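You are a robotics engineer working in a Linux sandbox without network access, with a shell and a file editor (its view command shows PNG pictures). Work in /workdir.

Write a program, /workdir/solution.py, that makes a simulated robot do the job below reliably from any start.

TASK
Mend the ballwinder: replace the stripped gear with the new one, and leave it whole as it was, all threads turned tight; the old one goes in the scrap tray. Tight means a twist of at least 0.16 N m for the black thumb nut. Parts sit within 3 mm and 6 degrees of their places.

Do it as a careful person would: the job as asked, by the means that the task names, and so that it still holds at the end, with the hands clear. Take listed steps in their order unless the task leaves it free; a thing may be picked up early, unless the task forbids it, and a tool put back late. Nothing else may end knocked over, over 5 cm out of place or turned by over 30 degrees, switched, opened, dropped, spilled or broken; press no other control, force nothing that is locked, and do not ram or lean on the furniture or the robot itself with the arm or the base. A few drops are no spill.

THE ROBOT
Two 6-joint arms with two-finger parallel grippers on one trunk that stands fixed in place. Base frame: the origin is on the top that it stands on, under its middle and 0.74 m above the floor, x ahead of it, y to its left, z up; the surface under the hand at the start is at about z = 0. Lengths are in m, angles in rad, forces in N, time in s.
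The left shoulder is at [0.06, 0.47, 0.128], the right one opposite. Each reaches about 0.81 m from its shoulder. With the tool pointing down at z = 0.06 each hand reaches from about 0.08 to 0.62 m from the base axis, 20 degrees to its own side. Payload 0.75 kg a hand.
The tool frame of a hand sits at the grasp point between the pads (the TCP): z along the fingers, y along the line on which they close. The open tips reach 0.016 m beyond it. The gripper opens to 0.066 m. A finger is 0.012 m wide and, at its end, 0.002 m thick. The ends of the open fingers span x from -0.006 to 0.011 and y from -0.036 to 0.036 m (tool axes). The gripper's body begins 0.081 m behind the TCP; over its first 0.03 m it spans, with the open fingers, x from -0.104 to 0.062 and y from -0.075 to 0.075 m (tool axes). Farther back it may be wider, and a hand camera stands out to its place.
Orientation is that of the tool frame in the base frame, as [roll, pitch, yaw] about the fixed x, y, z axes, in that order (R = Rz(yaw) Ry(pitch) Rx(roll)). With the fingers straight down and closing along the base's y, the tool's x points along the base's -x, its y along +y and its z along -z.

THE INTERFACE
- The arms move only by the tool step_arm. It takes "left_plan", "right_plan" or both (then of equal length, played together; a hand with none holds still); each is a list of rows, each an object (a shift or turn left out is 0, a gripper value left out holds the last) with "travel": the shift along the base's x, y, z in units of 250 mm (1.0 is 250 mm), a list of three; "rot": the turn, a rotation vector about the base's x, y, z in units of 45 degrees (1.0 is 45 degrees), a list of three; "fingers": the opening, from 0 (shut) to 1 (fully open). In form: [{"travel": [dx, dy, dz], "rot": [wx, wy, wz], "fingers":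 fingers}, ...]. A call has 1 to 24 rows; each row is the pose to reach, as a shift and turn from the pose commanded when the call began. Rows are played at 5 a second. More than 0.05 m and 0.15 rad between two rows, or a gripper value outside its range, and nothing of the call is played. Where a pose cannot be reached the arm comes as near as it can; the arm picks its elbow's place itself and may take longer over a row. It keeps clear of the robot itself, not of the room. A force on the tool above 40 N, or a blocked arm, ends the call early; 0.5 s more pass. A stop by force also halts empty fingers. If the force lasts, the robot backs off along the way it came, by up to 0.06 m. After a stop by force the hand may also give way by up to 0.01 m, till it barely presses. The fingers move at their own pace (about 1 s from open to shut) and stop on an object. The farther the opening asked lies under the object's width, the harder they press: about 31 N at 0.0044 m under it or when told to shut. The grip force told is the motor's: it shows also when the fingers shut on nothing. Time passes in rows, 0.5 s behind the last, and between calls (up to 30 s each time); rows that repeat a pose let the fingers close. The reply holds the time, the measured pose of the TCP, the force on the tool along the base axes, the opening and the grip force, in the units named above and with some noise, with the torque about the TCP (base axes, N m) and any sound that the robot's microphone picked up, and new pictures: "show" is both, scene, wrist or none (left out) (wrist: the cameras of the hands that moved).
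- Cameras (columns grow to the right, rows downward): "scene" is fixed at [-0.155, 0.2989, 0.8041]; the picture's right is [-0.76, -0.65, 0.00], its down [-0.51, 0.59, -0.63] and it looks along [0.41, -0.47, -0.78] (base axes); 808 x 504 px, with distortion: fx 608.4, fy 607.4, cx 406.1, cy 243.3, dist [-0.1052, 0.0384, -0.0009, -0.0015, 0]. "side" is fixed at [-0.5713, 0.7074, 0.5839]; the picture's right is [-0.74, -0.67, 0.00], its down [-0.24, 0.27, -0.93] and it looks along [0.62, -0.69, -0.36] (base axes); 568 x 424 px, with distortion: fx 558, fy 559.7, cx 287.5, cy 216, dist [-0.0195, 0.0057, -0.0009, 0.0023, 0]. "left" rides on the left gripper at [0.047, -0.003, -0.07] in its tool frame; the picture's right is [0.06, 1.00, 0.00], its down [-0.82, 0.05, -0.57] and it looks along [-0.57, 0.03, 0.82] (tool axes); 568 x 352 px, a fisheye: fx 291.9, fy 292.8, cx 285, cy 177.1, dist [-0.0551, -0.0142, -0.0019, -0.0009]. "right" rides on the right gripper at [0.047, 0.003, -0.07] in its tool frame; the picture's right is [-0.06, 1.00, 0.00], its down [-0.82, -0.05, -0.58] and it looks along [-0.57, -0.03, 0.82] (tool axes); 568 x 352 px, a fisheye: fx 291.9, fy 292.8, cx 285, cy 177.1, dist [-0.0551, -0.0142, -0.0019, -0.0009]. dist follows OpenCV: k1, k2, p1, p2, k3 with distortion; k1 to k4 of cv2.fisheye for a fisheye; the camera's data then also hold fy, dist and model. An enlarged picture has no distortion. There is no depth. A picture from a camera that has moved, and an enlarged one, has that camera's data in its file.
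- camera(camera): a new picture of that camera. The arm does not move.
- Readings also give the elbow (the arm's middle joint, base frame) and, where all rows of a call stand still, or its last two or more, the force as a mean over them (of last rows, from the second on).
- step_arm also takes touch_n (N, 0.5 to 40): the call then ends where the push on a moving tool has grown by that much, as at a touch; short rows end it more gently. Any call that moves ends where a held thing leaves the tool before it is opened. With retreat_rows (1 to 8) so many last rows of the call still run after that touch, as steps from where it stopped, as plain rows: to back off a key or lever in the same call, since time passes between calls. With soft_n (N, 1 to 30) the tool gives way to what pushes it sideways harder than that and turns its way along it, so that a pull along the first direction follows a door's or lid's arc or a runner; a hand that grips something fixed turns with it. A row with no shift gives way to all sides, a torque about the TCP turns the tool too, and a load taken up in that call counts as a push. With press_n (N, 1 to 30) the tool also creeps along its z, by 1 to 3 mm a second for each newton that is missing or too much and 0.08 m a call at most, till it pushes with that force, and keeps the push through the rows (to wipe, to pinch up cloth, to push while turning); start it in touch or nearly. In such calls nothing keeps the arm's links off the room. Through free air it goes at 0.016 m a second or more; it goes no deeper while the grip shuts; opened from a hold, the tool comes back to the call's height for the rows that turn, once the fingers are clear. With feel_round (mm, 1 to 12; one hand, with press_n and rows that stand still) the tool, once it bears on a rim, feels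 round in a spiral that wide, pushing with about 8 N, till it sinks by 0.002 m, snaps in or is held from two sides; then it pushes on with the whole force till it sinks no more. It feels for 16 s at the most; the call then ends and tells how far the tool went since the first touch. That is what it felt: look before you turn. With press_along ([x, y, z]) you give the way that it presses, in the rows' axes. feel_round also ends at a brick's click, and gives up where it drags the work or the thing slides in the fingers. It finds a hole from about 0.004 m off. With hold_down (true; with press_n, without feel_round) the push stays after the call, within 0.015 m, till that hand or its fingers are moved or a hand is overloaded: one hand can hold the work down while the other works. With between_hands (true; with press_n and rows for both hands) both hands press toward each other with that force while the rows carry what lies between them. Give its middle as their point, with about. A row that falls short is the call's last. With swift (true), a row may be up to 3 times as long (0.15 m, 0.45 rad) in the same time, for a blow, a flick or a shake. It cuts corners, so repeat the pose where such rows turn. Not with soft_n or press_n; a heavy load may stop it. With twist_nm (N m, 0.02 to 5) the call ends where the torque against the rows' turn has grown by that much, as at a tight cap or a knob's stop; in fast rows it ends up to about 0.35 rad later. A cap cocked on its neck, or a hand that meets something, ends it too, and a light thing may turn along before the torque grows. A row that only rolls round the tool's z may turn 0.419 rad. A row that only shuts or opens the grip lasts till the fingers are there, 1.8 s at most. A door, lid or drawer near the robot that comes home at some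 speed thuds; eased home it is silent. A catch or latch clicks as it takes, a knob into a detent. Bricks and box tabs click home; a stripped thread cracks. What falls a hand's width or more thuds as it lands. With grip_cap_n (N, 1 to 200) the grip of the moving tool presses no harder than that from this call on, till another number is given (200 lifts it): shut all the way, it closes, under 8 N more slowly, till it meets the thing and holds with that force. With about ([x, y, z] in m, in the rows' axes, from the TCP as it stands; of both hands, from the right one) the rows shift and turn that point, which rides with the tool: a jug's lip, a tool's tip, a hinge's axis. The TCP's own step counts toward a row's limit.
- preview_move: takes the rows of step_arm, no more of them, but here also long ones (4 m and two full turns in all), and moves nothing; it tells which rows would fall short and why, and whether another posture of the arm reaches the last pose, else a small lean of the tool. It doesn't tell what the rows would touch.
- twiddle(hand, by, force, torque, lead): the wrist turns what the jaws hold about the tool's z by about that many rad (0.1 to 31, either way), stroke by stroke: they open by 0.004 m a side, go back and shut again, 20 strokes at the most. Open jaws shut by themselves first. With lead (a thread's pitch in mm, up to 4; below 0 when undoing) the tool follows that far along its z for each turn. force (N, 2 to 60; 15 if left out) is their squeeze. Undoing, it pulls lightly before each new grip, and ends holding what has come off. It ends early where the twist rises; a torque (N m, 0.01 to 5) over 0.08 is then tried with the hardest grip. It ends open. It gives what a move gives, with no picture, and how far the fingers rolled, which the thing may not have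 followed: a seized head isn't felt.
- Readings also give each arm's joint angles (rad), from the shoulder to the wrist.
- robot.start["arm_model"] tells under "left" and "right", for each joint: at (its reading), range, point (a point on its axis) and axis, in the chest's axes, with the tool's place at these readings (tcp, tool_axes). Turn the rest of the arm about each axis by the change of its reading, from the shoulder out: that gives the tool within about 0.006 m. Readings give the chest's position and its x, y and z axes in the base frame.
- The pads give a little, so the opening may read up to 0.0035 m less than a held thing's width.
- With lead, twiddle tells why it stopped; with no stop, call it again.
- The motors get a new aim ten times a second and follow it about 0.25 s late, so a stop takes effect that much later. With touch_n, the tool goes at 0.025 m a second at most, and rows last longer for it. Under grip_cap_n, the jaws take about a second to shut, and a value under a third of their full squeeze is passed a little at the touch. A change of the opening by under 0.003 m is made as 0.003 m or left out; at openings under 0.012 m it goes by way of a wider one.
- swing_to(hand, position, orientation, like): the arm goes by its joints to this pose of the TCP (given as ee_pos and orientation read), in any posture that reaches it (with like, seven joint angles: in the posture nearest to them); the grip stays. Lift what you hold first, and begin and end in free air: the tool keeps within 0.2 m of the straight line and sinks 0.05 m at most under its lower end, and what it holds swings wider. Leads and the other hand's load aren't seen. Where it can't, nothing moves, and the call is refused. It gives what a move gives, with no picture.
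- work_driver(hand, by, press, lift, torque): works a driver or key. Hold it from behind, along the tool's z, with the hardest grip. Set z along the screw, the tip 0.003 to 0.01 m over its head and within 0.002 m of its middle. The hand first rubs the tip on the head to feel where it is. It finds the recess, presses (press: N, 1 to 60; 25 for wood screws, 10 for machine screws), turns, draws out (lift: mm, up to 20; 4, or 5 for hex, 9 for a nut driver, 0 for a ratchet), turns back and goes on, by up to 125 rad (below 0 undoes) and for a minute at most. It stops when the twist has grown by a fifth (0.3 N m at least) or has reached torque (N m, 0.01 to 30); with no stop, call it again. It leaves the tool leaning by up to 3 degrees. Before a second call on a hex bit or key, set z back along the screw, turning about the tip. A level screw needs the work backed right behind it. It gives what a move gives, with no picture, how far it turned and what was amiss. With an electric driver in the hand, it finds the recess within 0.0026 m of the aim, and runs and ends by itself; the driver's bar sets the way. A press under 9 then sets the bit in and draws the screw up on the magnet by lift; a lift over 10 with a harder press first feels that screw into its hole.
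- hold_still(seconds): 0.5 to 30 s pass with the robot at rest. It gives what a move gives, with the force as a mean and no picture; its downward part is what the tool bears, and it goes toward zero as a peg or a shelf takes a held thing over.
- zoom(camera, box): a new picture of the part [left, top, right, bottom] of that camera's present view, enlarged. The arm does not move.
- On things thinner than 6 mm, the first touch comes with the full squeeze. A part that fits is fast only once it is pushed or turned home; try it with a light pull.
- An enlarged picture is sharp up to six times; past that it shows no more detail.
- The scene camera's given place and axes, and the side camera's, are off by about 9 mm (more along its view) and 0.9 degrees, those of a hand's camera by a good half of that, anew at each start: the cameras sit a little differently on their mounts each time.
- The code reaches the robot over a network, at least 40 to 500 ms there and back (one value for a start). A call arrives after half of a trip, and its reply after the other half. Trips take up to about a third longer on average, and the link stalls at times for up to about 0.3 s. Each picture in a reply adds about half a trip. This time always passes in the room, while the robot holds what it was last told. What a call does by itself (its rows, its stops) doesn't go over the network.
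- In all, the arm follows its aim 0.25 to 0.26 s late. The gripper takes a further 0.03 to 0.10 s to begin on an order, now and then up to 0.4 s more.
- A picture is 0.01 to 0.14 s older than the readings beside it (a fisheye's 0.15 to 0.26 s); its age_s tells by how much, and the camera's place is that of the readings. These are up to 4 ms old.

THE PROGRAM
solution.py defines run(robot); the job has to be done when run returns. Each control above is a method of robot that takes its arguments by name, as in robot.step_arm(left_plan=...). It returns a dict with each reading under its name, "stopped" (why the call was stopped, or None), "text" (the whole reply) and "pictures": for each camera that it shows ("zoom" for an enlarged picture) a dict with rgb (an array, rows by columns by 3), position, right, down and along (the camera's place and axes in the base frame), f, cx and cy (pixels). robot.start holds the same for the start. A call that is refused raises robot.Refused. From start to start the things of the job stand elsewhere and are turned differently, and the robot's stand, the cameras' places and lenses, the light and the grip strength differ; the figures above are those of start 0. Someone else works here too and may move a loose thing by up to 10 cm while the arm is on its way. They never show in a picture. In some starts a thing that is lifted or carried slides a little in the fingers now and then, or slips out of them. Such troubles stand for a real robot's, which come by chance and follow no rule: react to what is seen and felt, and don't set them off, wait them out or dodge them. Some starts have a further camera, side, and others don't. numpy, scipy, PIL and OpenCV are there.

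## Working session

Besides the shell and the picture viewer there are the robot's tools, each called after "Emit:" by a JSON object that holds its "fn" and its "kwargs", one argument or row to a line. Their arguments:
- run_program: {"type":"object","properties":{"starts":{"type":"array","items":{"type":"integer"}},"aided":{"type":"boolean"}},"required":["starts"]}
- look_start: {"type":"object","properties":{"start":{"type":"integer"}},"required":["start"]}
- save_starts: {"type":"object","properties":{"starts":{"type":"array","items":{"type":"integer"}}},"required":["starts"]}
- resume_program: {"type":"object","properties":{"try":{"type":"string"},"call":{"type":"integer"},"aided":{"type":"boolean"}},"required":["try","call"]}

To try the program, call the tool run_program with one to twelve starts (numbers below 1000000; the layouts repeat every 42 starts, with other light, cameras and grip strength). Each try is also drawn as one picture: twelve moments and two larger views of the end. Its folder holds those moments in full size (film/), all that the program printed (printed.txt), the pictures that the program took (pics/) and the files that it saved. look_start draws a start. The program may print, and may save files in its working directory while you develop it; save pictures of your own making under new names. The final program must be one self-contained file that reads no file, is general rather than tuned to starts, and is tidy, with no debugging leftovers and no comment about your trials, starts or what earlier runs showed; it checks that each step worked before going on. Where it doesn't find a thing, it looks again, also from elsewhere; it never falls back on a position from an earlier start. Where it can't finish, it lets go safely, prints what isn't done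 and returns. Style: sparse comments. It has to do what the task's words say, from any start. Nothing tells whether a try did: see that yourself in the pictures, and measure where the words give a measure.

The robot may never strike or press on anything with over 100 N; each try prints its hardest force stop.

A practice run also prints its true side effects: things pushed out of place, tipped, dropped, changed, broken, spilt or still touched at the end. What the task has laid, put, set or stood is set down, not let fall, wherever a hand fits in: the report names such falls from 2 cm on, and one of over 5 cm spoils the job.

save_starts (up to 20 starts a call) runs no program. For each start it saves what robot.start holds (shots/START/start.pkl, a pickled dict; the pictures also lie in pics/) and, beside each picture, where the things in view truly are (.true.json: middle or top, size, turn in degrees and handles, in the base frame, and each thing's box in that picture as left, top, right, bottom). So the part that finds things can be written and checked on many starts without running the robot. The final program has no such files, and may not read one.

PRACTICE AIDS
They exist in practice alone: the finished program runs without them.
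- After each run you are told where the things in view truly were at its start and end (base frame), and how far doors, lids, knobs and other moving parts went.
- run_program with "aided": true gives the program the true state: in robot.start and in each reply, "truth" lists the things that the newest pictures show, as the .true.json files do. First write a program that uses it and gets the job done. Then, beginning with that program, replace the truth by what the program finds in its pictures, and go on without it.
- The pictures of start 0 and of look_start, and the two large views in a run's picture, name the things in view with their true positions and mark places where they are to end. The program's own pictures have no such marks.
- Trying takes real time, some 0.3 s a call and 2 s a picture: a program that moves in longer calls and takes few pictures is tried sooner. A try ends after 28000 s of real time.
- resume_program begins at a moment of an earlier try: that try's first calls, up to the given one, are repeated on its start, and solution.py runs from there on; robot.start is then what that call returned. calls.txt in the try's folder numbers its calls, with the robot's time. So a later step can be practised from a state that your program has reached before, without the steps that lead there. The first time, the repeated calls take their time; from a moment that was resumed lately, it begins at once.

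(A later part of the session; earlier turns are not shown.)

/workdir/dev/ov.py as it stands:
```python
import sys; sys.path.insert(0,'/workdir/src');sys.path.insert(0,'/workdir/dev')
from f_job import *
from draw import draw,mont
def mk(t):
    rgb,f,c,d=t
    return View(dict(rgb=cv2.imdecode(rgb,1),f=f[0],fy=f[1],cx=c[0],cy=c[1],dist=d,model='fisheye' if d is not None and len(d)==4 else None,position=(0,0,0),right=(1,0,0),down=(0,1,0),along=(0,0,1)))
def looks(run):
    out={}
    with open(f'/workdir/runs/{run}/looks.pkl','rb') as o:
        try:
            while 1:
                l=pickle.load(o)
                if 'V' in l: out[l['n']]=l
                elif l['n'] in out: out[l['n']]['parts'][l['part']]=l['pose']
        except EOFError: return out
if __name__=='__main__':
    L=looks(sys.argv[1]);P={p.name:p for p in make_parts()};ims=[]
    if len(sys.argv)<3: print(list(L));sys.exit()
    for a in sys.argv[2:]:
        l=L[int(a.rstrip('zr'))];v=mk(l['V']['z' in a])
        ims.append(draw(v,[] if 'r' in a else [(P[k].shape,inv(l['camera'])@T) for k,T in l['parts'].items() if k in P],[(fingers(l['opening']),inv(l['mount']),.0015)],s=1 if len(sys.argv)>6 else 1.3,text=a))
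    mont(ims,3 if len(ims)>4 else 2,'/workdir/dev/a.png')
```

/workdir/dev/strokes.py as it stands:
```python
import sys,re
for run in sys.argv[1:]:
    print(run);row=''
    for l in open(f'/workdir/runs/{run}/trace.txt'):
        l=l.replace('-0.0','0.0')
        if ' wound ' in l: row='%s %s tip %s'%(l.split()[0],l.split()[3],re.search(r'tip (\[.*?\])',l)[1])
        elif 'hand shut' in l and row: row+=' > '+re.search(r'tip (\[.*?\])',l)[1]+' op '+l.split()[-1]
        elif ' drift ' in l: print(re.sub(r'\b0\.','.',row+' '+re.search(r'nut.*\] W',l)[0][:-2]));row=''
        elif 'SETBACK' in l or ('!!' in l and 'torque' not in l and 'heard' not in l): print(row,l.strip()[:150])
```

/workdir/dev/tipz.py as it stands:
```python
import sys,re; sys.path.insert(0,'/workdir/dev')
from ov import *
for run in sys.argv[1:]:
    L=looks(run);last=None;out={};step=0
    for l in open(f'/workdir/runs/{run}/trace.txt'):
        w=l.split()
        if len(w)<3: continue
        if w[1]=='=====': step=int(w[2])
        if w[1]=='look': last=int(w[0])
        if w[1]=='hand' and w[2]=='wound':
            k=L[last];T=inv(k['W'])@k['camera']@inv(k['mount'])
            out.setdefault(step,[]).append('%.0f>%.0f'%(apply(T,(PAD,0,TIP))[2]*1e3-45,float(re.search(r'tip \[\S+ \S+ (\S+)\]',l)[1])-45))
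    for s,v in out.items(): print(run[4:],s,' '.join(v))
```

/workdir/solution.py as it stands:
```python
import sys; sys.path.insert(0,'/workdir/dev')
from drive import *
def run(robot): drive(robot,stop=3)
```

Emit:
{"fn": "run_program", "kwargs": {
  "starts": [35,22,3,21],
  "aided": true
}}

```text
start 35: the program ran to its end; ended at 338 s after 327 calls; force stops 0; side effects: none; picture: runs/046_start35/film.png
truly, at the start (base frame, m): large drive gear middle [0.11, -0.147, 0.035], turned 90.0 degrees; spindle pinion middle [0.11, -0.059, 0.035], turned 90.0 degrees; new gear middle [0.249, -0.006, 0.01], turned 31.0 degrees; bridge plate middle [0.11, -0.1, 0.042], turned 90.0 degrees; black thumb nut middle [0.11, -0.2, 0.052], turned 90.0 degrees; black thumb nut middle [0.11, 0.0, 0.052], turned 90.0 degrees; ballwinder crank middle [0.131, -0.147, 0.073], turned 90.0 degrees; winding cone middle [0.11, -0.059, 0.094], turned 90.0 degrees; stripped gear middle [0.11, -0.091, 0.028], turned 90.0 degrees; scrap tray top [0.047, 0.232, 0.004], turned -147.0 degrees; ballwinder base middle [0.11, -0.1, 0.029], turned 90.0 degrees
truly, at the end (base frame, m): large drive gear middle [0.11, -0.147, 0.035], turned 90.0 degrees; spindle pinion middle [0.11, -0.059, 0.035], turned 75.0 degrees; new gear middle [0.249, -0.006, 0.01], turned 31.0 degrees; bridge plate middle [0.11, -0.1, 0.042], turned 90.0 degrees; black thumb nut middle [0.11, -0.2, 0.052], turned 90.0 degrees; black thumb nut middle [0.202, 0.04, 0.008], turned -134.0 degrees; ballwinder crank middle [0.131, -0.147, 0.073], turned 90.0 degrees; winding cone middle [0.146, 0.098, 0.045], turned -33.0 degrees; stripped gear middle [0.11, -0.091, 0.028], turned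 90.0 degrees; scrap tray top [0.047, 0.232, 0.004], turned -147.0 degrees; ballwinder base middle [0.11, -0.1, 0.029], turned 90.0 degrees; scrap tray middle [0.047, 0.232, 0.013], turned -147.0 degrees; leaflet middle [-0.205, -0.034, 0.133], turned 82.0 degrees
real 489

start 22: the program ran to its end; ended at 278 s after 271 calls; force stops 0; side effects: none; picture: runs/046_start22/film.png
truly, at the start (base frame, m): large drive gear middle [0.11, -0.147, 0.035], turned 90.0 degrees; spindle pinion middle [0.11, -0.059, 0.035], turned 90.0 degrees; new gear middle [0.162, 0.06, 0.01], turned 35.0 degrees; bridge plate middle [0.11, -0.1, 0.042], turned 90.0 degrees; black thumb nut middle [0.11, -0.2, 0.052], turned 90.0 degrees; black thumb nut middle [0.11, 0.0, 0.052], turned 90.0 degrees; ballwinder crank middle [0.131, -0.147, 0.073], turned 90.0 degrees; winding cone middle [0.11, -0.059, 0.094], turned 90.0 degrees; stripped gear middle [0.11, -0.091, 0.028], turned 90.0 degrees; scrap tray top [0.209, 0.235, 0.004], turned 73.0 degrees; ballwinder base middle [0.11, -0.1, 0.029], turned 90.0 degrees; scrap tray middle [0.209, 0.235, 0.013], turned 73.0 degrees
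truly, at the end (base frame, m): large drive gear middle [0.11, -0.147, 0.035], turned 90.0 degrees; spindle pinion middle [0.11, -0.059, 0.035], turned 90.0 degrees; new gear middle [0.162, 0.06, 0.01], turned 35.0 degrees; bridge plate middle [0.11, -0.1, 0.042], turned 90.0 degrees; black thumb nut middle [0.11, -0.2, 0.052], turned 90.0 degrees; black thumb nut middle [0.214, -0.003, 0.008], turned -48.0 degrees; ballwinder crank middle [0.131, -0.146, 0.073], turned 90.0 degrees; winding cone middle [0.094, 0.126, 0.045], turned -34.0 degrees; stripped gear middle [0.11, -0.091, 0.028], turned 90.0 degrees; scrap tray top [0.209, 0.235, 0.004], turned 73.0 degrees; ballwinder base middle [0.11, -0.1, 0.029], turned 90.0 degrees; scrap tray middle [0.209, 0.235, 0.013], turned 73.0 degrees; leaflet middle [-0.193, -0.06, 0.133], turned 94.0 degrees
real 403

start 3: the program ran to its end; ended at 325 s after 256 calls; force stops 0; side effects: none; picture: runs/046_start3/film.png
truly, at the start (base frame, m): large drive gear middle [0.14, 0.097, 0.035], turned -90.0 degrees; spindle pinion middle [0.14, 0.009, 0.035], turned -90.0 degrees; new gear middle [0.034, -0.158, 0.01], turned -20.0 degrees; bridge plate middle [0.14, 0.05, 0.042], turned -90.0 degrees; black thumb nut middle [0.14, 0.15, 0.052], turned -90.0 degrees; black thumb nut middle [0.14, -0.05, 0.052], turned -90.0 degrees; ballwinder crank middle [0.119, 0.097, 0.073], turned -90.0 degrees; winding cone middle [0.14, 0.009, 0.094], turned -90.0 degrees; stripped gear middle [0.14, 0.041, 0.028], turned -90.0 degrees; scrap tray top [0.172, -0.243, 0.004], turned -173.0 degrees; leaflet middle [0.394, 0.01, 0.133], turned -103.0 degrees; scrap tray middle [0.172, -0.243, 0.013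], turned -173.0 degrees; ballwinder base middle [0.14, 0.05, 0.029], turned -90.0 degrees
truly, at the end (base frame, m): large drive gear middle [0.14, 0.095, 0.035], turned -91.0 degrees; spindle pinion middle [0.139, 0.008, 0.035], turned -87.0 degrees; new gear middle [0.034, -0.158, 0.01], turned -20.0 degrees; bridge plate middle [0.139, 0.049, 0.042], turned -90.0 degrees; black thumb nut middle [0.14, 0.149, 0.052], turned -90.0 degrees; black thumb nut middle [0.119, -0.116, 0.008], turned 103.0 degrees; ballwinder crank middle [0.119, 0.096, 0.073], turned -91.0 degrees; winding cone middle [0.033, -0.259, 0.045], turned 50.0 degrees; stripped gear middle [0.139, 0.04, 0.028], turned -90.0 degrees; scrap tray top [0.172, -0.243, 0.004], turned -173.0 degrees; scrap tray middle [0.172, -0.243, 0.013], turned -173.0 degrees; ballwinder base middle [0.139, 0.049, 0.029], turned -90.0 degrees; leaflet middle [0.394, 0.01, 0.133], turned -103.0 degrees
real 441

start 21: the program ran to its end; ended at 334 s after 342 calls; force stops 0; side effects: none; picture: runs/046_start21/film.png
truly, at the start (base frame, m): large drive gear middle [0.11, -0.147, 0.035], turned 90.0 degrees; spindle pinion middle [0.11, -0.059, 0.035], turned 90.0 degrees; new gear middle [0.239, 0.097, 0.01], turned -23.0 degrees; bridge plate middle [0.11, -0.1, 0.042], turned 90.0 degrees; black thumb nut middle [0.11, -0.2, 0.052], turned 90.0 degrees; black thumb nut middle [0.11, 0.0, 0.052], turned 90.0 degrees; ballwinder crank middle [0.131, -0.147, 0.073], turned 90.0 degrees; winding cone middle [0.11, -0.059, 0.094], turned 90.0 degrees; stripped gear middle [0.11, -0.091, 0.028], turned 90.0 degrees; scrap tray top [0.06, 0.256, 0.004], turned 53.0 degrees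; ballwinder base middle [0.11, -0.1, 0.029], turned 90.0 degrees; scrap tray middle [0.06, 0.256, 0.013], turned 53.0 degrees
truly, at the end (base frame, m): large drive gear middle [0.11, -0.147, 0.035], turned 90.0 degrees; spindle pinion middle [0.11, -0.059, 0.035], turned 92.0 degrees; new gear middle [0.239, 0.097, 0.01], turned -23.0 degrees; bridge plate middle [0.11, -0.1, 0.042], turned 90.0 degrees; black thumb nut middle [0.11, -0.2, 0.052], turned 90.0 degrees; black thumb nut middle [0.21, -0.006, 0.008], turned -67.0 degrees; ballwinder crank middle [0.131, -0.147, 0.073], turned 90.0 degrees; winding cone middle [0.114, 0.099, 0.045], turned -30.0 degrees; stripped gear middle [0.11, -0.091, 0.028], turned 90.0 degrees; scrap tray top [0.06, 0.256, 0.004], turned 53.0 degrees; ballwinder base middle [0.11, -0.1, 0.029], turned 90.0 degrees; scrap tray middle [0.06, 0.256, 0.013], turned 53.0 degrees; leaflet middle [-0.211, -0.024, 0.133], turned 107.0 degrees
real 497
```

```bash
cd /workdir && python3 dev/tipz.py 046_start35 046_start22 046_start21 046_start3; python3 dev/strokes.py 046_start35 046_start21
```

```text
start35 2 6>8 10>4 8>6 12>7 14>5 7>7 13>8 12>8 10>10 18>8 11>7 11>8 8>11 11>9 6>11 17>10 11>10
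start22 2 3>3 3>5 6>6 9>6 9>7 9>6 7>7 3>7 6>10 15>11 8>11 17>10
start21 2 4>4 5>5 12>4 4>5 11>3 7>7 13>4 6>9 12>8 12>8 14>7 9>6 12>9 12>9 10>10 12>12 15>10 12>12
start3 2 2>6 6>5 7>3 1>8 8>8 10>9 11>9 8>9 10>9 10>10 10>10
046_start35
130 h=1.4 tip [99.6 -.8 53.1] > [99.4 -.5 53.2] op 23.2 nut [.3 -.3 .0] spring [-2.1 .8 -2.1]
141 h=.5 tip [100.3 .6 48.7] > [101.6 .1 48.5] op 23.8 nut [1.0 2.2 .0] spring [-2.5 2.0 -6.6]
151 h=.8 tip [98.0 -.7 50.7] > [98.2 -.8 50.7] op 24.2 nut [1.3 3.9 -.1] spring [.7 -.6 -5.2]
164 h=1.2 tip [98.7 -.8 51.7] > [99.2 -.3 51.4] op 24.2 nut [.0 .5 .5] spring [2.6 .7 -.6]
173 h=1.5 tip [99.6 .1 50.1] > [99.4 -.3 50.1] op 23.7 nut [.5 .5 .4] spring [-1.6 .9 -2.3]
180 h=2.0 tip [100.3 .5 52.2] > [99.9 -.3 52.1] op 23.5 nut [.7 1.1 .3] spring [1.3 1.9 -9.0]
193 h=2.5 tip [99.3 .5 52.7] > [99.5 -.1 52.5] op 24.2 nut [.1 .2 .4] spring [-.5 2.9 -4.1]
202 h=2.9 tip [99.3 -.5 52.8] > [99.3 -.6 52.8] op 23.5 nut [.7 .0 .5] spring [2.1 1.4 -3.7]
209 h=3.4 tip [99.9 -.5 54.8] > [100.3 -.1 55.1] op 23.8 nut [1.0 2.6 .0] spring [.0 -2.5 -5.2]
223 h=3.7 tip [100.2 .0 52.8] > [100.2 .2 52.8] op 24.2 nut [-.1 .4 .0] spring [-.3 1.2 -2.9]
232 h=4.1 tip [99.4 .2 52.0] > [98.8 -.3 51.7] op 23.7 nut [-.1 -.1 .1] spring [-2.9 3.5 -7.1]
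242 h=4.5 tip [100.3 .4 53.5] > [100.4 .1 53.5] op 23.8 nut [-.1 -1.0 .0] spring [-.9 2.5 -4.7]
252 h=5.1 tip [100.0 .0 56.2] > [100.1 -.4 56.2] op 24.2 nut [.8 .5 .0] spring [.8 -1.3 -1.9]
262 h=5.5 tip [99.9 .5 54.2] > [99.8 .0 54.1] op 23.5 nut [-.1 -.8 .3] spring [2.2 2.8 -5.3]
274 h=6.0 tip [99.9 1.1 56.0] > [99.9 -.3 56.3] op 24.2 nut [.8 .7 .3] spring [3.1 .0 -2.2]
287 h=6.4 tip [100.2 .3 55.2] > [100.7 -.2 55.6] op 23.7 nut [.5 -.2 .1] spring [-1.0 1.9 -3.4]
046_start21
126 h=1.0 tip [100.1 1.0 49.4] > [100.6 .0 49.4] op 22.7 nut [.1 .0 .4] spring [-1.1 2.5 -5.4]
137 h=.2 tip [99.0 -.5 49.8] > [98.9 -.4 49.8] op 23.9 nut [.7 3.1 .3] spring [1.7 .2 -4.3]
148 h=.5 tip [100.9 -.3 48.7] > [100.8 .2 48.6] op 24.0 nut [-.2 -.1 .0] spring [-.9 5.1 -8.3]
159 h=.8 tip [101.2 .2 50.1] > [101.2 .4 50.1] op 24.2 nut [.2 1.0 .4] spring [1.1 -1.7 1.3]
170 h=1.3 tip [101.0 .4 48.2] > [102.2 .7 48.0] op 23.4 nut [-.3 .8 .4] spring [1.8 2.6 -4.2]
179 h=1.6 tip [100.7 -.4 51.6] > [100.5 .0 51.6] op 23.3 nut [.6 1.7 .1] spring [1.5 1.0 -4.3]
190 h=2.2 tip [99.5 .4 49.4] > [99.6 .1 49.3] op 23.9 nut [-.2 1.4 -2.1] spring [.3 3.7 -8.7]
202 h=2.5 tip [101.0 .0 54.0] > [101.0 .2 54.9] op 23.9 nut [.1 .4 .1] spring [1.9 -.6 -1.1]
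214 h=2.9 tip [99.9 .5 52.8] > [100.2 -.1 52.8] op 24.2 nut [.2 .5 .0] spring [.4 3.1 -3.3]
225 h=3.4 tip [99.8 .3 52.8] > [99.9 -.1 52.7] op 23.8 nut [-.2 .2 .7] spring [-1.1 1.5 -7.1]
238 h=3.8 tip [100.2 .2 51.7] > [100.2 .2 51.7] op 22.7 nut [-.4 .5 .2] spring [-1.5 .3 -1.4]
248 h=4.3 tip [100.4 .7 50.7] > [100.7 .1 51.0] op 23.9 nut [1.0 2.9 -.2] spring [-3.8 .2 -5.5]
259 h=4.8 tip [99.3 -.1 53.8] > [99.3 -.3 53.8] op 24.0 nut [.1 .1 .3] spring [1.6 4.1 -5.1]
268 h=5.0 tip [101.2 .0 54.3] > [101.0 .3 54.4] op 24.2 nut [.0 .3 .3] spring [2.7 2.2 -4.7]
278 h=5.6 tip [99.3 .1 54.5] > [100.6 .3 54.1] op 23.2 nut [-.4 -.6 .6] spring [-1.9 3.6 -6.0]
289 h=6.0 tip [98.8 .0 57.0] > [98.6 -.5 56.9] op 23.8 nut [.3 1.3 .1] spring [-5.4 1.2 -6.0]
303 h=6.7 tip [99.7 .8 55.5] > [100.1 .3 55.5] op 23.9 nut [-.1 .2 -.2] spring [-1.4 3.8 -10.2]
```

```bash
cd /workdir && python3 dev/build.py && cp solution.py dev/built_047.py
```

```text
unused globals set()
1831 lines; longest 125
```

Emit:
{"fn": "run_program", "kwargs": {
  "starts": [63,76,67,96,101,70]
}}

```text
start 63: the program ran to its end; ended at 1710 s after 1419 calls; force stops 0; side effects: none; picture: runs/047_start63/film.png
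truly, at the start (base frame, m): large drive gear middle [0.11, -0.147, 0.035], turned 90.0 degrees; spindle pinion middle [0.11, -0.059, 0.035], turned 90.0 degrees; new gear middle [0.239, 0.097, 0.01], turned -23.0 degrees; bridge plate middle [0.11, -0.1, 0.042], turned 90.0 degrees; black thumb nut middle [0.11, -0.2, 0.052], turned 90.0 degrees; black thumb nut middle [0.11, 0.0, 0.052], turned 90.0 degrees; ballwinder crank middle [0.131, -0.147, 0.073], turned 90.0 degrees; winding cone middle [0.11, -0.059, 0.094], turned 90.0 degrees; stripped gear middle [0.11, -0.091, 0.028], turned 90.0 degrees; scrap tray top [0.06, 0.256, 0.004], turned 53.0 degrees; ballwinder base middle [0.11, -0.1, 0.029], turned 90.0 degrees; scrap tray middle [0.06, 0.256, 0.013], turned 53.0 degrees
truly, at the end (base frame, m): large drive gear middle [0.11, -0.148, 0.035], turned 90.0 degrees; spindle pinion middle [0.11, -0.059, 0.035], turned 74.0 degrees; new gear middle [0.11, -0.092, 0.028], turned -42.0 degrees; bridge plate middle [0.111, -0.1, 0.042], turned 90.0 degrees; black thumb nut middle [0.109, -0.201, 0.052], turned -141.0 degrees; black thumb nut middle [0.11, -0.001, 0.052], turned 42.0 degrees; ballwinder crank middle [0.13, -0.148, 0.073], turned 89.0 degrees; winding cone middle [0.11, -0.059, 0.094], turned -49.0 degrees; stripped gear middle [0.055, 0.253, 0.014], turned 129.0 degrees; scrap tray top [0.056, 0.254, 0.004], turned 53.0 degrees; scrap tray middle [0.056, 0.254, 0.013], turned 53.0 degrees; ballwinder base middle [0.11, -0.101, 0.029], turned 90.0 degrees
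Setback: the right arm was stopped on its way.
The ballwinder is mended and the stripped gear is in the scrap tray.

start 76: the program ran to its end; ended at 1282 s after 1242 calls; force stops 0; side effects: none; picture: runs/047_start76/film.png
truly, at the start (base frame, m): large drive gear middle [0.11, -0.147, 0.035], turned 90.0 degrees; spindle pinion middle [0.11, -0.059, 0.035], turned 90.0 degrees; new gear middle [0.239, -0.025, 0.01], turned 119.0 degrees; bridge plate middle [0.11, -0.1, 0.042], turned 90.0 degrees; black thumb nut middle [0.11, -0.2, 0.052], turned 90.0 degrees; black thumb nut middle [0.11, 0.0, 0.052], turned 90.0 degrees; ballwinder crank middle [0.131, -0.147, 0.073], turned 90.0 degrees; winding cone middle [0.11, -0.059, 0.094], turned 90.0 degrees; stripped gear middle [0.11, -0.091, 0.028], turned 90.0 degrees; scrap tray top [0.026, 0.152, 0.004], turned -23.0 degrees; ballwinder base middle [0.11, -0.1, 0.029], turned 90.0 degrees; scrap tray middle [0.026, 0.152, 0.013], turned -23.0 degrees
truly, at the end (base frame, m): large drive gear middle [0.109, -0.146, 0.035], turned 91.0 degrees; spindle pinion middle [0.109, -0.058, 0.035], turned 75.0 degrees; new gear middle [0.109, -0.09, 0.028], turned 150.0 degrees; bridge plate middle [0.108, -0.098, 0.042], turned 90.0 degrees; black thumb nut middle [0.109, -0.199, 0.052], turned -115.0 degrees; black thumb nut middle [0.108, 0.001, 0.052], turned -12.0 degrees; ballwinder crank middle [0.13, -0.146, 0.073], turned 90.0 degrees; winding cone middle [0.109, -0.058, 0.094], turned -34.0 degrees; stripped gear middle [0.025, 0.152, 0.014], turned 96.0 degrees; scrap tray top [0.026, 0.152, 0.004], turned -23.0 degrees; scrap tray middle [0.026, 0.152, 0.013],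 turned -23.0 degrees; ballwinder base middle [0.109, -0.099, 0.029], turned 90.0 degrees
The ballwinder is mended and the stripped gear is in the scrap tray.

start 67: the program ran to its end; ended at 1598 s after 1273 calls; force stops 0; side effects: none; picture: runs/047_start67/film.png
truly, at the start (base frame, m): large drive gear middle [0.14, 0.097, 0.035], turned -90.0 degrees; spindle pinion middle [0.14, 0.009, 0.035], turned -90.0 degrees; new gear middle [0.034, 0.112, 0.01], turned 25.0 degrees; bridge plate middle [0.14, 0.05, 0.042], turned -90.0 degrees; black thumb nut middle [0.14, 0.15, 0.052], turned -90.0 degrees; black thumb nut middle [0.14, -0.05, 0.052], turned -90.0 degrees; ballwinder crank middle [0.119, 0.097, 0.073], turned -90.0 degrees; winding cone middle [0.14, 0.009, 0.094], turned -90.0 degrees; stripped gear middle [0.14, 0.041, 0.028], turned -90.0 degrees; scrap tray top [0.226, -0.256, 0.004], turned -111.0 degrees; leaflet middle [0.393, 0.133, 0.133], turned -104.0 degrees; ballwinder base middle [0.14, 0.05, 0.029], turned -90.0 degrees; scrap tray middle [0.226, -0.256, 0.013], turned -111.0 degrees
truly, at the end (base frame, m): large drive gear middle [0.138, 0.095, 0.035], turned -90.0 degrees; spindle pinion middle [0.138, 0.008, 0.035], turned -75.0 degrees; new gear middle [0.138, 0.039, 0.028], turned -93.0 degrees; bridge plate middle [0.139, 0.048, 0.042], turned -90.0 degrees; black thumb nut middle [0.138, 0.149, 0.052], turned 108.0 degrees; black thumb nut middle [0.138, -0.051, 0.052], turned 99.0 degrees; ballwinder crank middle [0.118, 0.095, 0.073], turned -90.0 degrees; winding cone middle [0.138, 0.008, 0.094], turned 34.0 degrees; stripped gear middle [0.227, -0.256, 0.014], turned -175.0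 degrees; scrap tray top [0.226, -0.256, 0.004], turned -111.0 degrees; scrap tray middle [0.226, -0.256, 0.013], turned -111.0 degrees; leaflet middle [0.393, 0.133, 0.133], turned -104.0 degrees; ballwinder base middle [0.138, 0.049, 0.029], turned -90.0 degrees
The ballwinder is mended and the stripped gear is in the scrap tray.

start 96: the program ran to its end; ended at 1291 s after 1253 calls; force stops 0; side effects: none; picture: runs/047_start96/film.png
truly, at the start (base frame, m): large drive gear middle [0.14, 0.097, 0.035], turned -90.0 degrees; spindle pinion middle [0.14, 0.009, 0.035], turned -90.0 degrees; new gear middle [-0.002, -0.089, 0.01], turned -161.0 degrees; bridge plate middle [0.14, 0.05, 0.042], turned -90.0 degrees; black thumb nut middle [0.14, 0.15, 0.052], turned -90.0 degrees; black thumb nut middle [0.14, -0.05, 0.052], turned -90.0 degrees; ballwinder crank middle [0.119, 0.097, 0.073], turned -90.0 degrees; winding cone middle [0.14, 0.009, 0.094], turned -90.0 degrees; stripped gear middle [0.14, 0.041, 0.028], turned -90.0 degrees; scrap tray top [0.305, -0.284, 0.004], turned -105.0 degrees; leaflet middle [0.36, 0.124, 0.133], turned -73.0 degrees; scrap tray middle [0.305, -0.284, 0.013], turned -105.0 degrees; ballwinder base middle [0.14, 0.05, 0.029], turned -90.0 degrees
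truly, at the end (base frame, m): large drive gear middle [0.137, 0.089, 0.035], turned -91.0 degrees; spindle pinion middle [0.134, 0.002, 0.035], turned -76.0 degrees; new gear middle [0.136, 0.034, 0.028], turned -21.0 degrees; bridge plate middle [0.136, 0.042, 0.042], turned -91.0 degrees; black thumb nut middle [0.139, 0.143, 0.052], turned -22.0 degrees; black thumb nut middle [0.133, -0.057, 0.052], turned -5.0 degrees; ballwinder crank middle [0.117, 0.09, 0.073], turned -92.0 degrees; winding cone middle [0.134, 0.002, 0.094], turned 34.0 degrees; stripped gear middle [0.305, -0.283, 0.014], turned -174.0 degrees; scrap tray top [0.305, -0.284, 0.004], turned -105.0 degrees; scrap tray middle [0.305, -0.284, 0.013], turned -105.0 degrees; leaflet middle [0.36, 0.124, 0.133], turned -73.0 degrees; ballwinder base middle [0.136, 0.043, 0.029], turned -92.0 degrees
Setback: the nut by the cone came off its stud.
Setback: the stripped gear slipped out of the fingers.
The ballwinder is mended and the stripped gear is in the scrap tray.

start 101: the program ran to its end; ended at 1194 s after 1218 calls; force stops 0; side effects: none; picture: runs/047_start101/film.png
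truly, at the start (base frame, m): large drive gear middle [0.14, 0.097, 0.035], turned -90.0 degrees; spindle pinion middle [0.14, 0.009, 0.035], turned -90.0 degrees; new gear middle [0.263, -0.09, 0.01], turned -81.0 degrees; bridge plate middle [0.14, 0.05, 0.042], turned -90.0 degrees; black thumb nut middle [0.14, 0.15, 0.052], turned -90.0 degrees; black thumb nut middle [0.14, -0.05, 0.052], turned -90.0 degrees; ballwinder crank middle [0.119, 0.097, 0.073], turned -90.0 degrees; winding cone middle [0.14, 0.009, 0.094], turned -90.0 degrees; stripped gear middle [0.14, 0.041, 0.028], turned -90.0 degrees; scrap tray top [0.119, -0.282, 0.004], turned -81.0 degrees; leaflet middle [0.43, -0.038, 0.133], turned -85.0 degrees; ballwinder base middle [0.14, 0.05, 0.029], turned -90.0 degrees; scrap tray middle [0.119, -0.282, 0.013], turned -81.0 degrees
truly, at the end (base frame, m): large drive gear middle [0.137, 0.093, 0.035], turned -86.0 degrees; spindle pinion middle [0.137, 0.005, 0.035], turned -86.0 degrees; new gear middle [0.137, 0.038, 0.028], turned -36.0 degrees; bridge plate middle [0.137, 0.046, 0.042], turned -90.0 degrees; black thumb nut middle [0.138, 0.146, 0.052], turned 88.0 degrees; black thumb nut middle [0.136, -0.054, 0.052], turned 94.0 degrees; ballwinder crank middle [0.116, 0.093, 0.073], turned -89.0 degrees; winding cone middle [0.137, 0.005, 0.094], turned 20.0 degrees; stripped gear middle [0.118, -0.281, 0.014], turned -158.0 degrees; scrap tray top [0.119, -0.282, 0.004], turned -81.0 degrees; scrap tray middle [0.119, -0.282, 0.013], turned -81.0 degrees; ballwinder base middle [0.137, 0.046, 0.029], turned -90.0 degrees; leaflet middle [0.43, -0.038, 0.133], turned -85.0 degrees
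The ballwinder is mended and the stripped gear is in the scrap tray.

start 70: the program ran to its end; ended at 1158 s after 1185 calls; force stops 0; side effects: none; picture: runs/047_start70/film.png
truly, at the start (base frame, m): large drive gear middle [0.14, 0.097, 0.035], turned -90.0 degrees; spindle pinion middle [0.14, 0.009, 0.035], turned -90.0 degrees; new gear middle [0.036, -0.139, 0.01], turned -10.0 degrees; bridge plate middle [0.14, 0.05, 0.042], turned -90.0 degrees; black thumb nut middle [0.14, 0.15, 0.052], turned -90.0 degrees; black thumb nut middle [0.14, -0.05, 0.052], turned -90.0 degrees; ballwinder crank middle [0.119, 0.097, 0.073], turned -90.0 degrees; winding cone middle [0.14, 0.009, 0.094], turned -90.0 degrees; stripped gear middle [0.14, 0.041, 0.028], turned -90.0 degrees; scrap tray top [0.175, -0.258, 0.004], turned -87.0 degrees; leaflet middle [0.445, 0.082, 0.133], turned -76.0 degrees; scrap tray middle [0.175, -0.258, 0.013], turned -87.0 degrees; ballwinder base middle [0.14, 0.05, 0.029], turned -90.0 degrees
truly, at the end (base frame, m): large drive gear middle [0.139, 0.097, 0.035], turned -90.0 degrees; spindle pinion middle [0.139, 0.009, 0.035], turned -89.0 degrees; new gear middle [0.139, 0.041, 0.028], turned 36.0 degrees; bridge plate middle [0.139, 0.049, 0.042], turned -90.0 degrees; black thumb nut middle [0.139, 0.15, 0.052], turned 169.0 degrees; black thumb nut middle [0.139, -0.05, 0.052], turned 97.0 degrees; ballwinder crank middle [0.118, 0.097, 0.073], turned -90.0 degrees; winding cone middle [0.139, 0.009, 0.094], turned 31.0 degrees; stripped gear middle [0.176, -0.258, 0.014], turned -160.0 degrees; scrap tray top [0.175, -0.258, 0.004], turned -87.0 degrees; scrap tray middle [0.175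, -0.258, 0.013], turned -87.0 degrees; leaflet middle [0.445, 0.082, 0.133], turned -76.0 degrees; ballwinder base middle [0.139, 0.05, 0.029], turned -90.0 degrees
The ballwinder is mended and the stripped gear is in the scrap tray.
```

View /workdir/runs/047_start96/film.png

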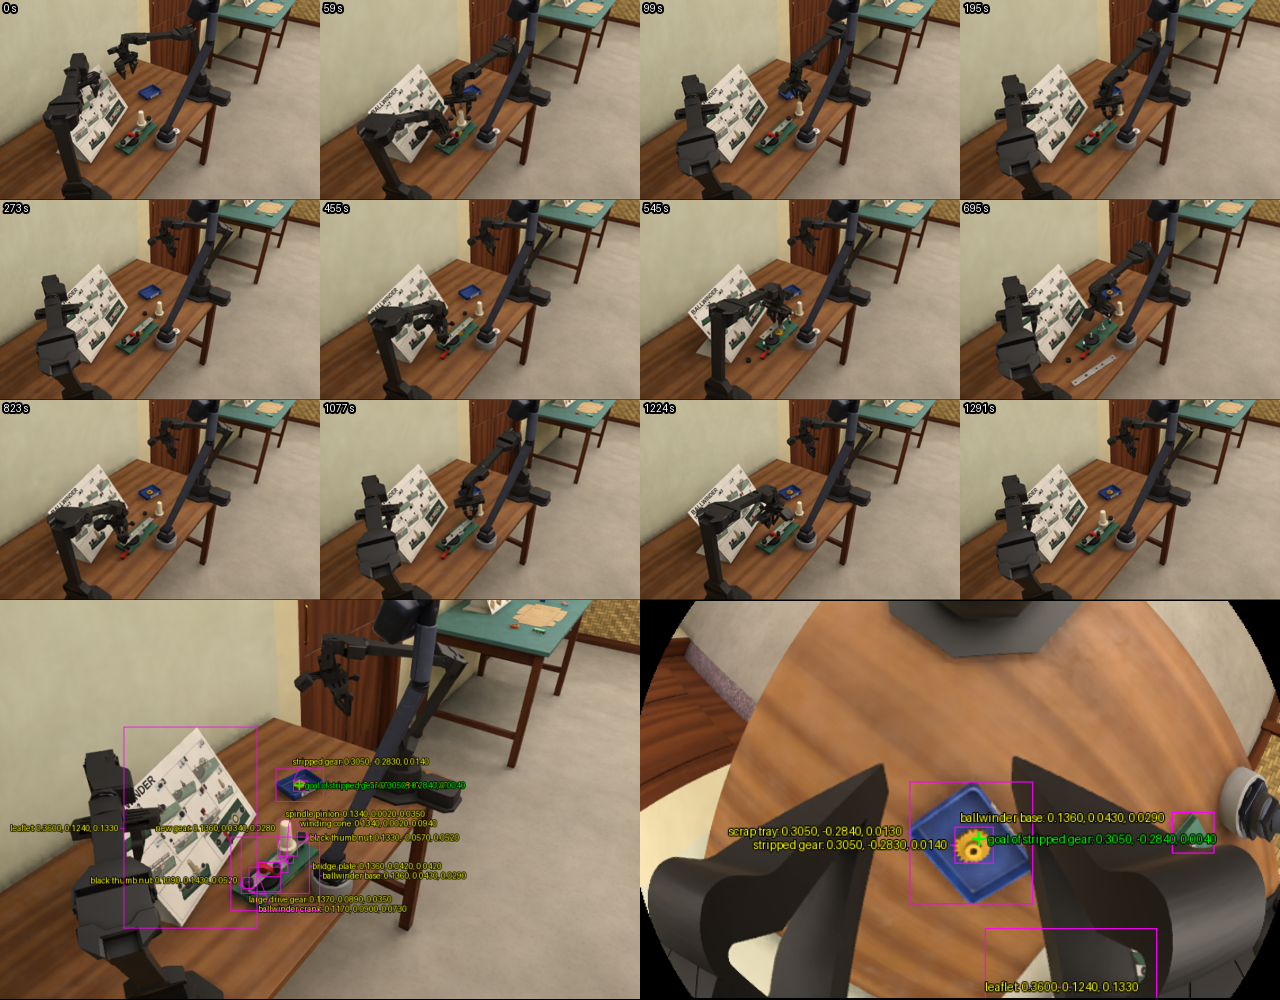

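```bash
cd /workdir; df -h . | tail -1; du -sh runs; ls runs/047_start63 ; ls runs/047_start63/pics | wc -l; grep -n swing runs/047_start63/calls.txt; cat runs/047_start63/printed.txt; awk '{if(NR>1 && $2-p>14) print $1,$2,$4,$2-p; p=$2}' runs/047_start63/calls.txt
```

```text
/dev/vda        252G  4.8G   77G   6% /
3.1G	runs
calls.txt
film
film.png
pics
printed.txt
solution.py
714
Setback: the right arm was stopped on its way.
The ballwinder is mended and the stripped gear is in the scrap tray.
```

```bash
cd /workdir && rm -rf runs/04[3-6]_*/pics && sed -i 's/PLANS\[int(os.getcwd().split(.start.)\[-1\])\]/PLANS.get(int(os.getcwd().split("start")[-1]),{})/' dev/stub_drop.py && cp dev/stub_drop.py solution.py && cat solution.py
```

```text
import sys; sys.path.insert(0,'/workdir/dev')
from drive import *
PLANS={0:{1:.5,6:.4,9:.7},8:{2:.3,5:.5,12:.5},2:{3:.5,7:.6,10:.3},22:{4:.6,8:.6,11:.5},
       17:{1:.1,7:.9,10:.9},9:{2:.7,6:.1,11:.9},27:{3:.1,8:.95,9:.3},24:{4:.1,5:.1,12:.9}}
def run(robot): drive(robot,first=dropper(PLANS.get(int(os.getcwd().split("start")[-1]),{})))
```

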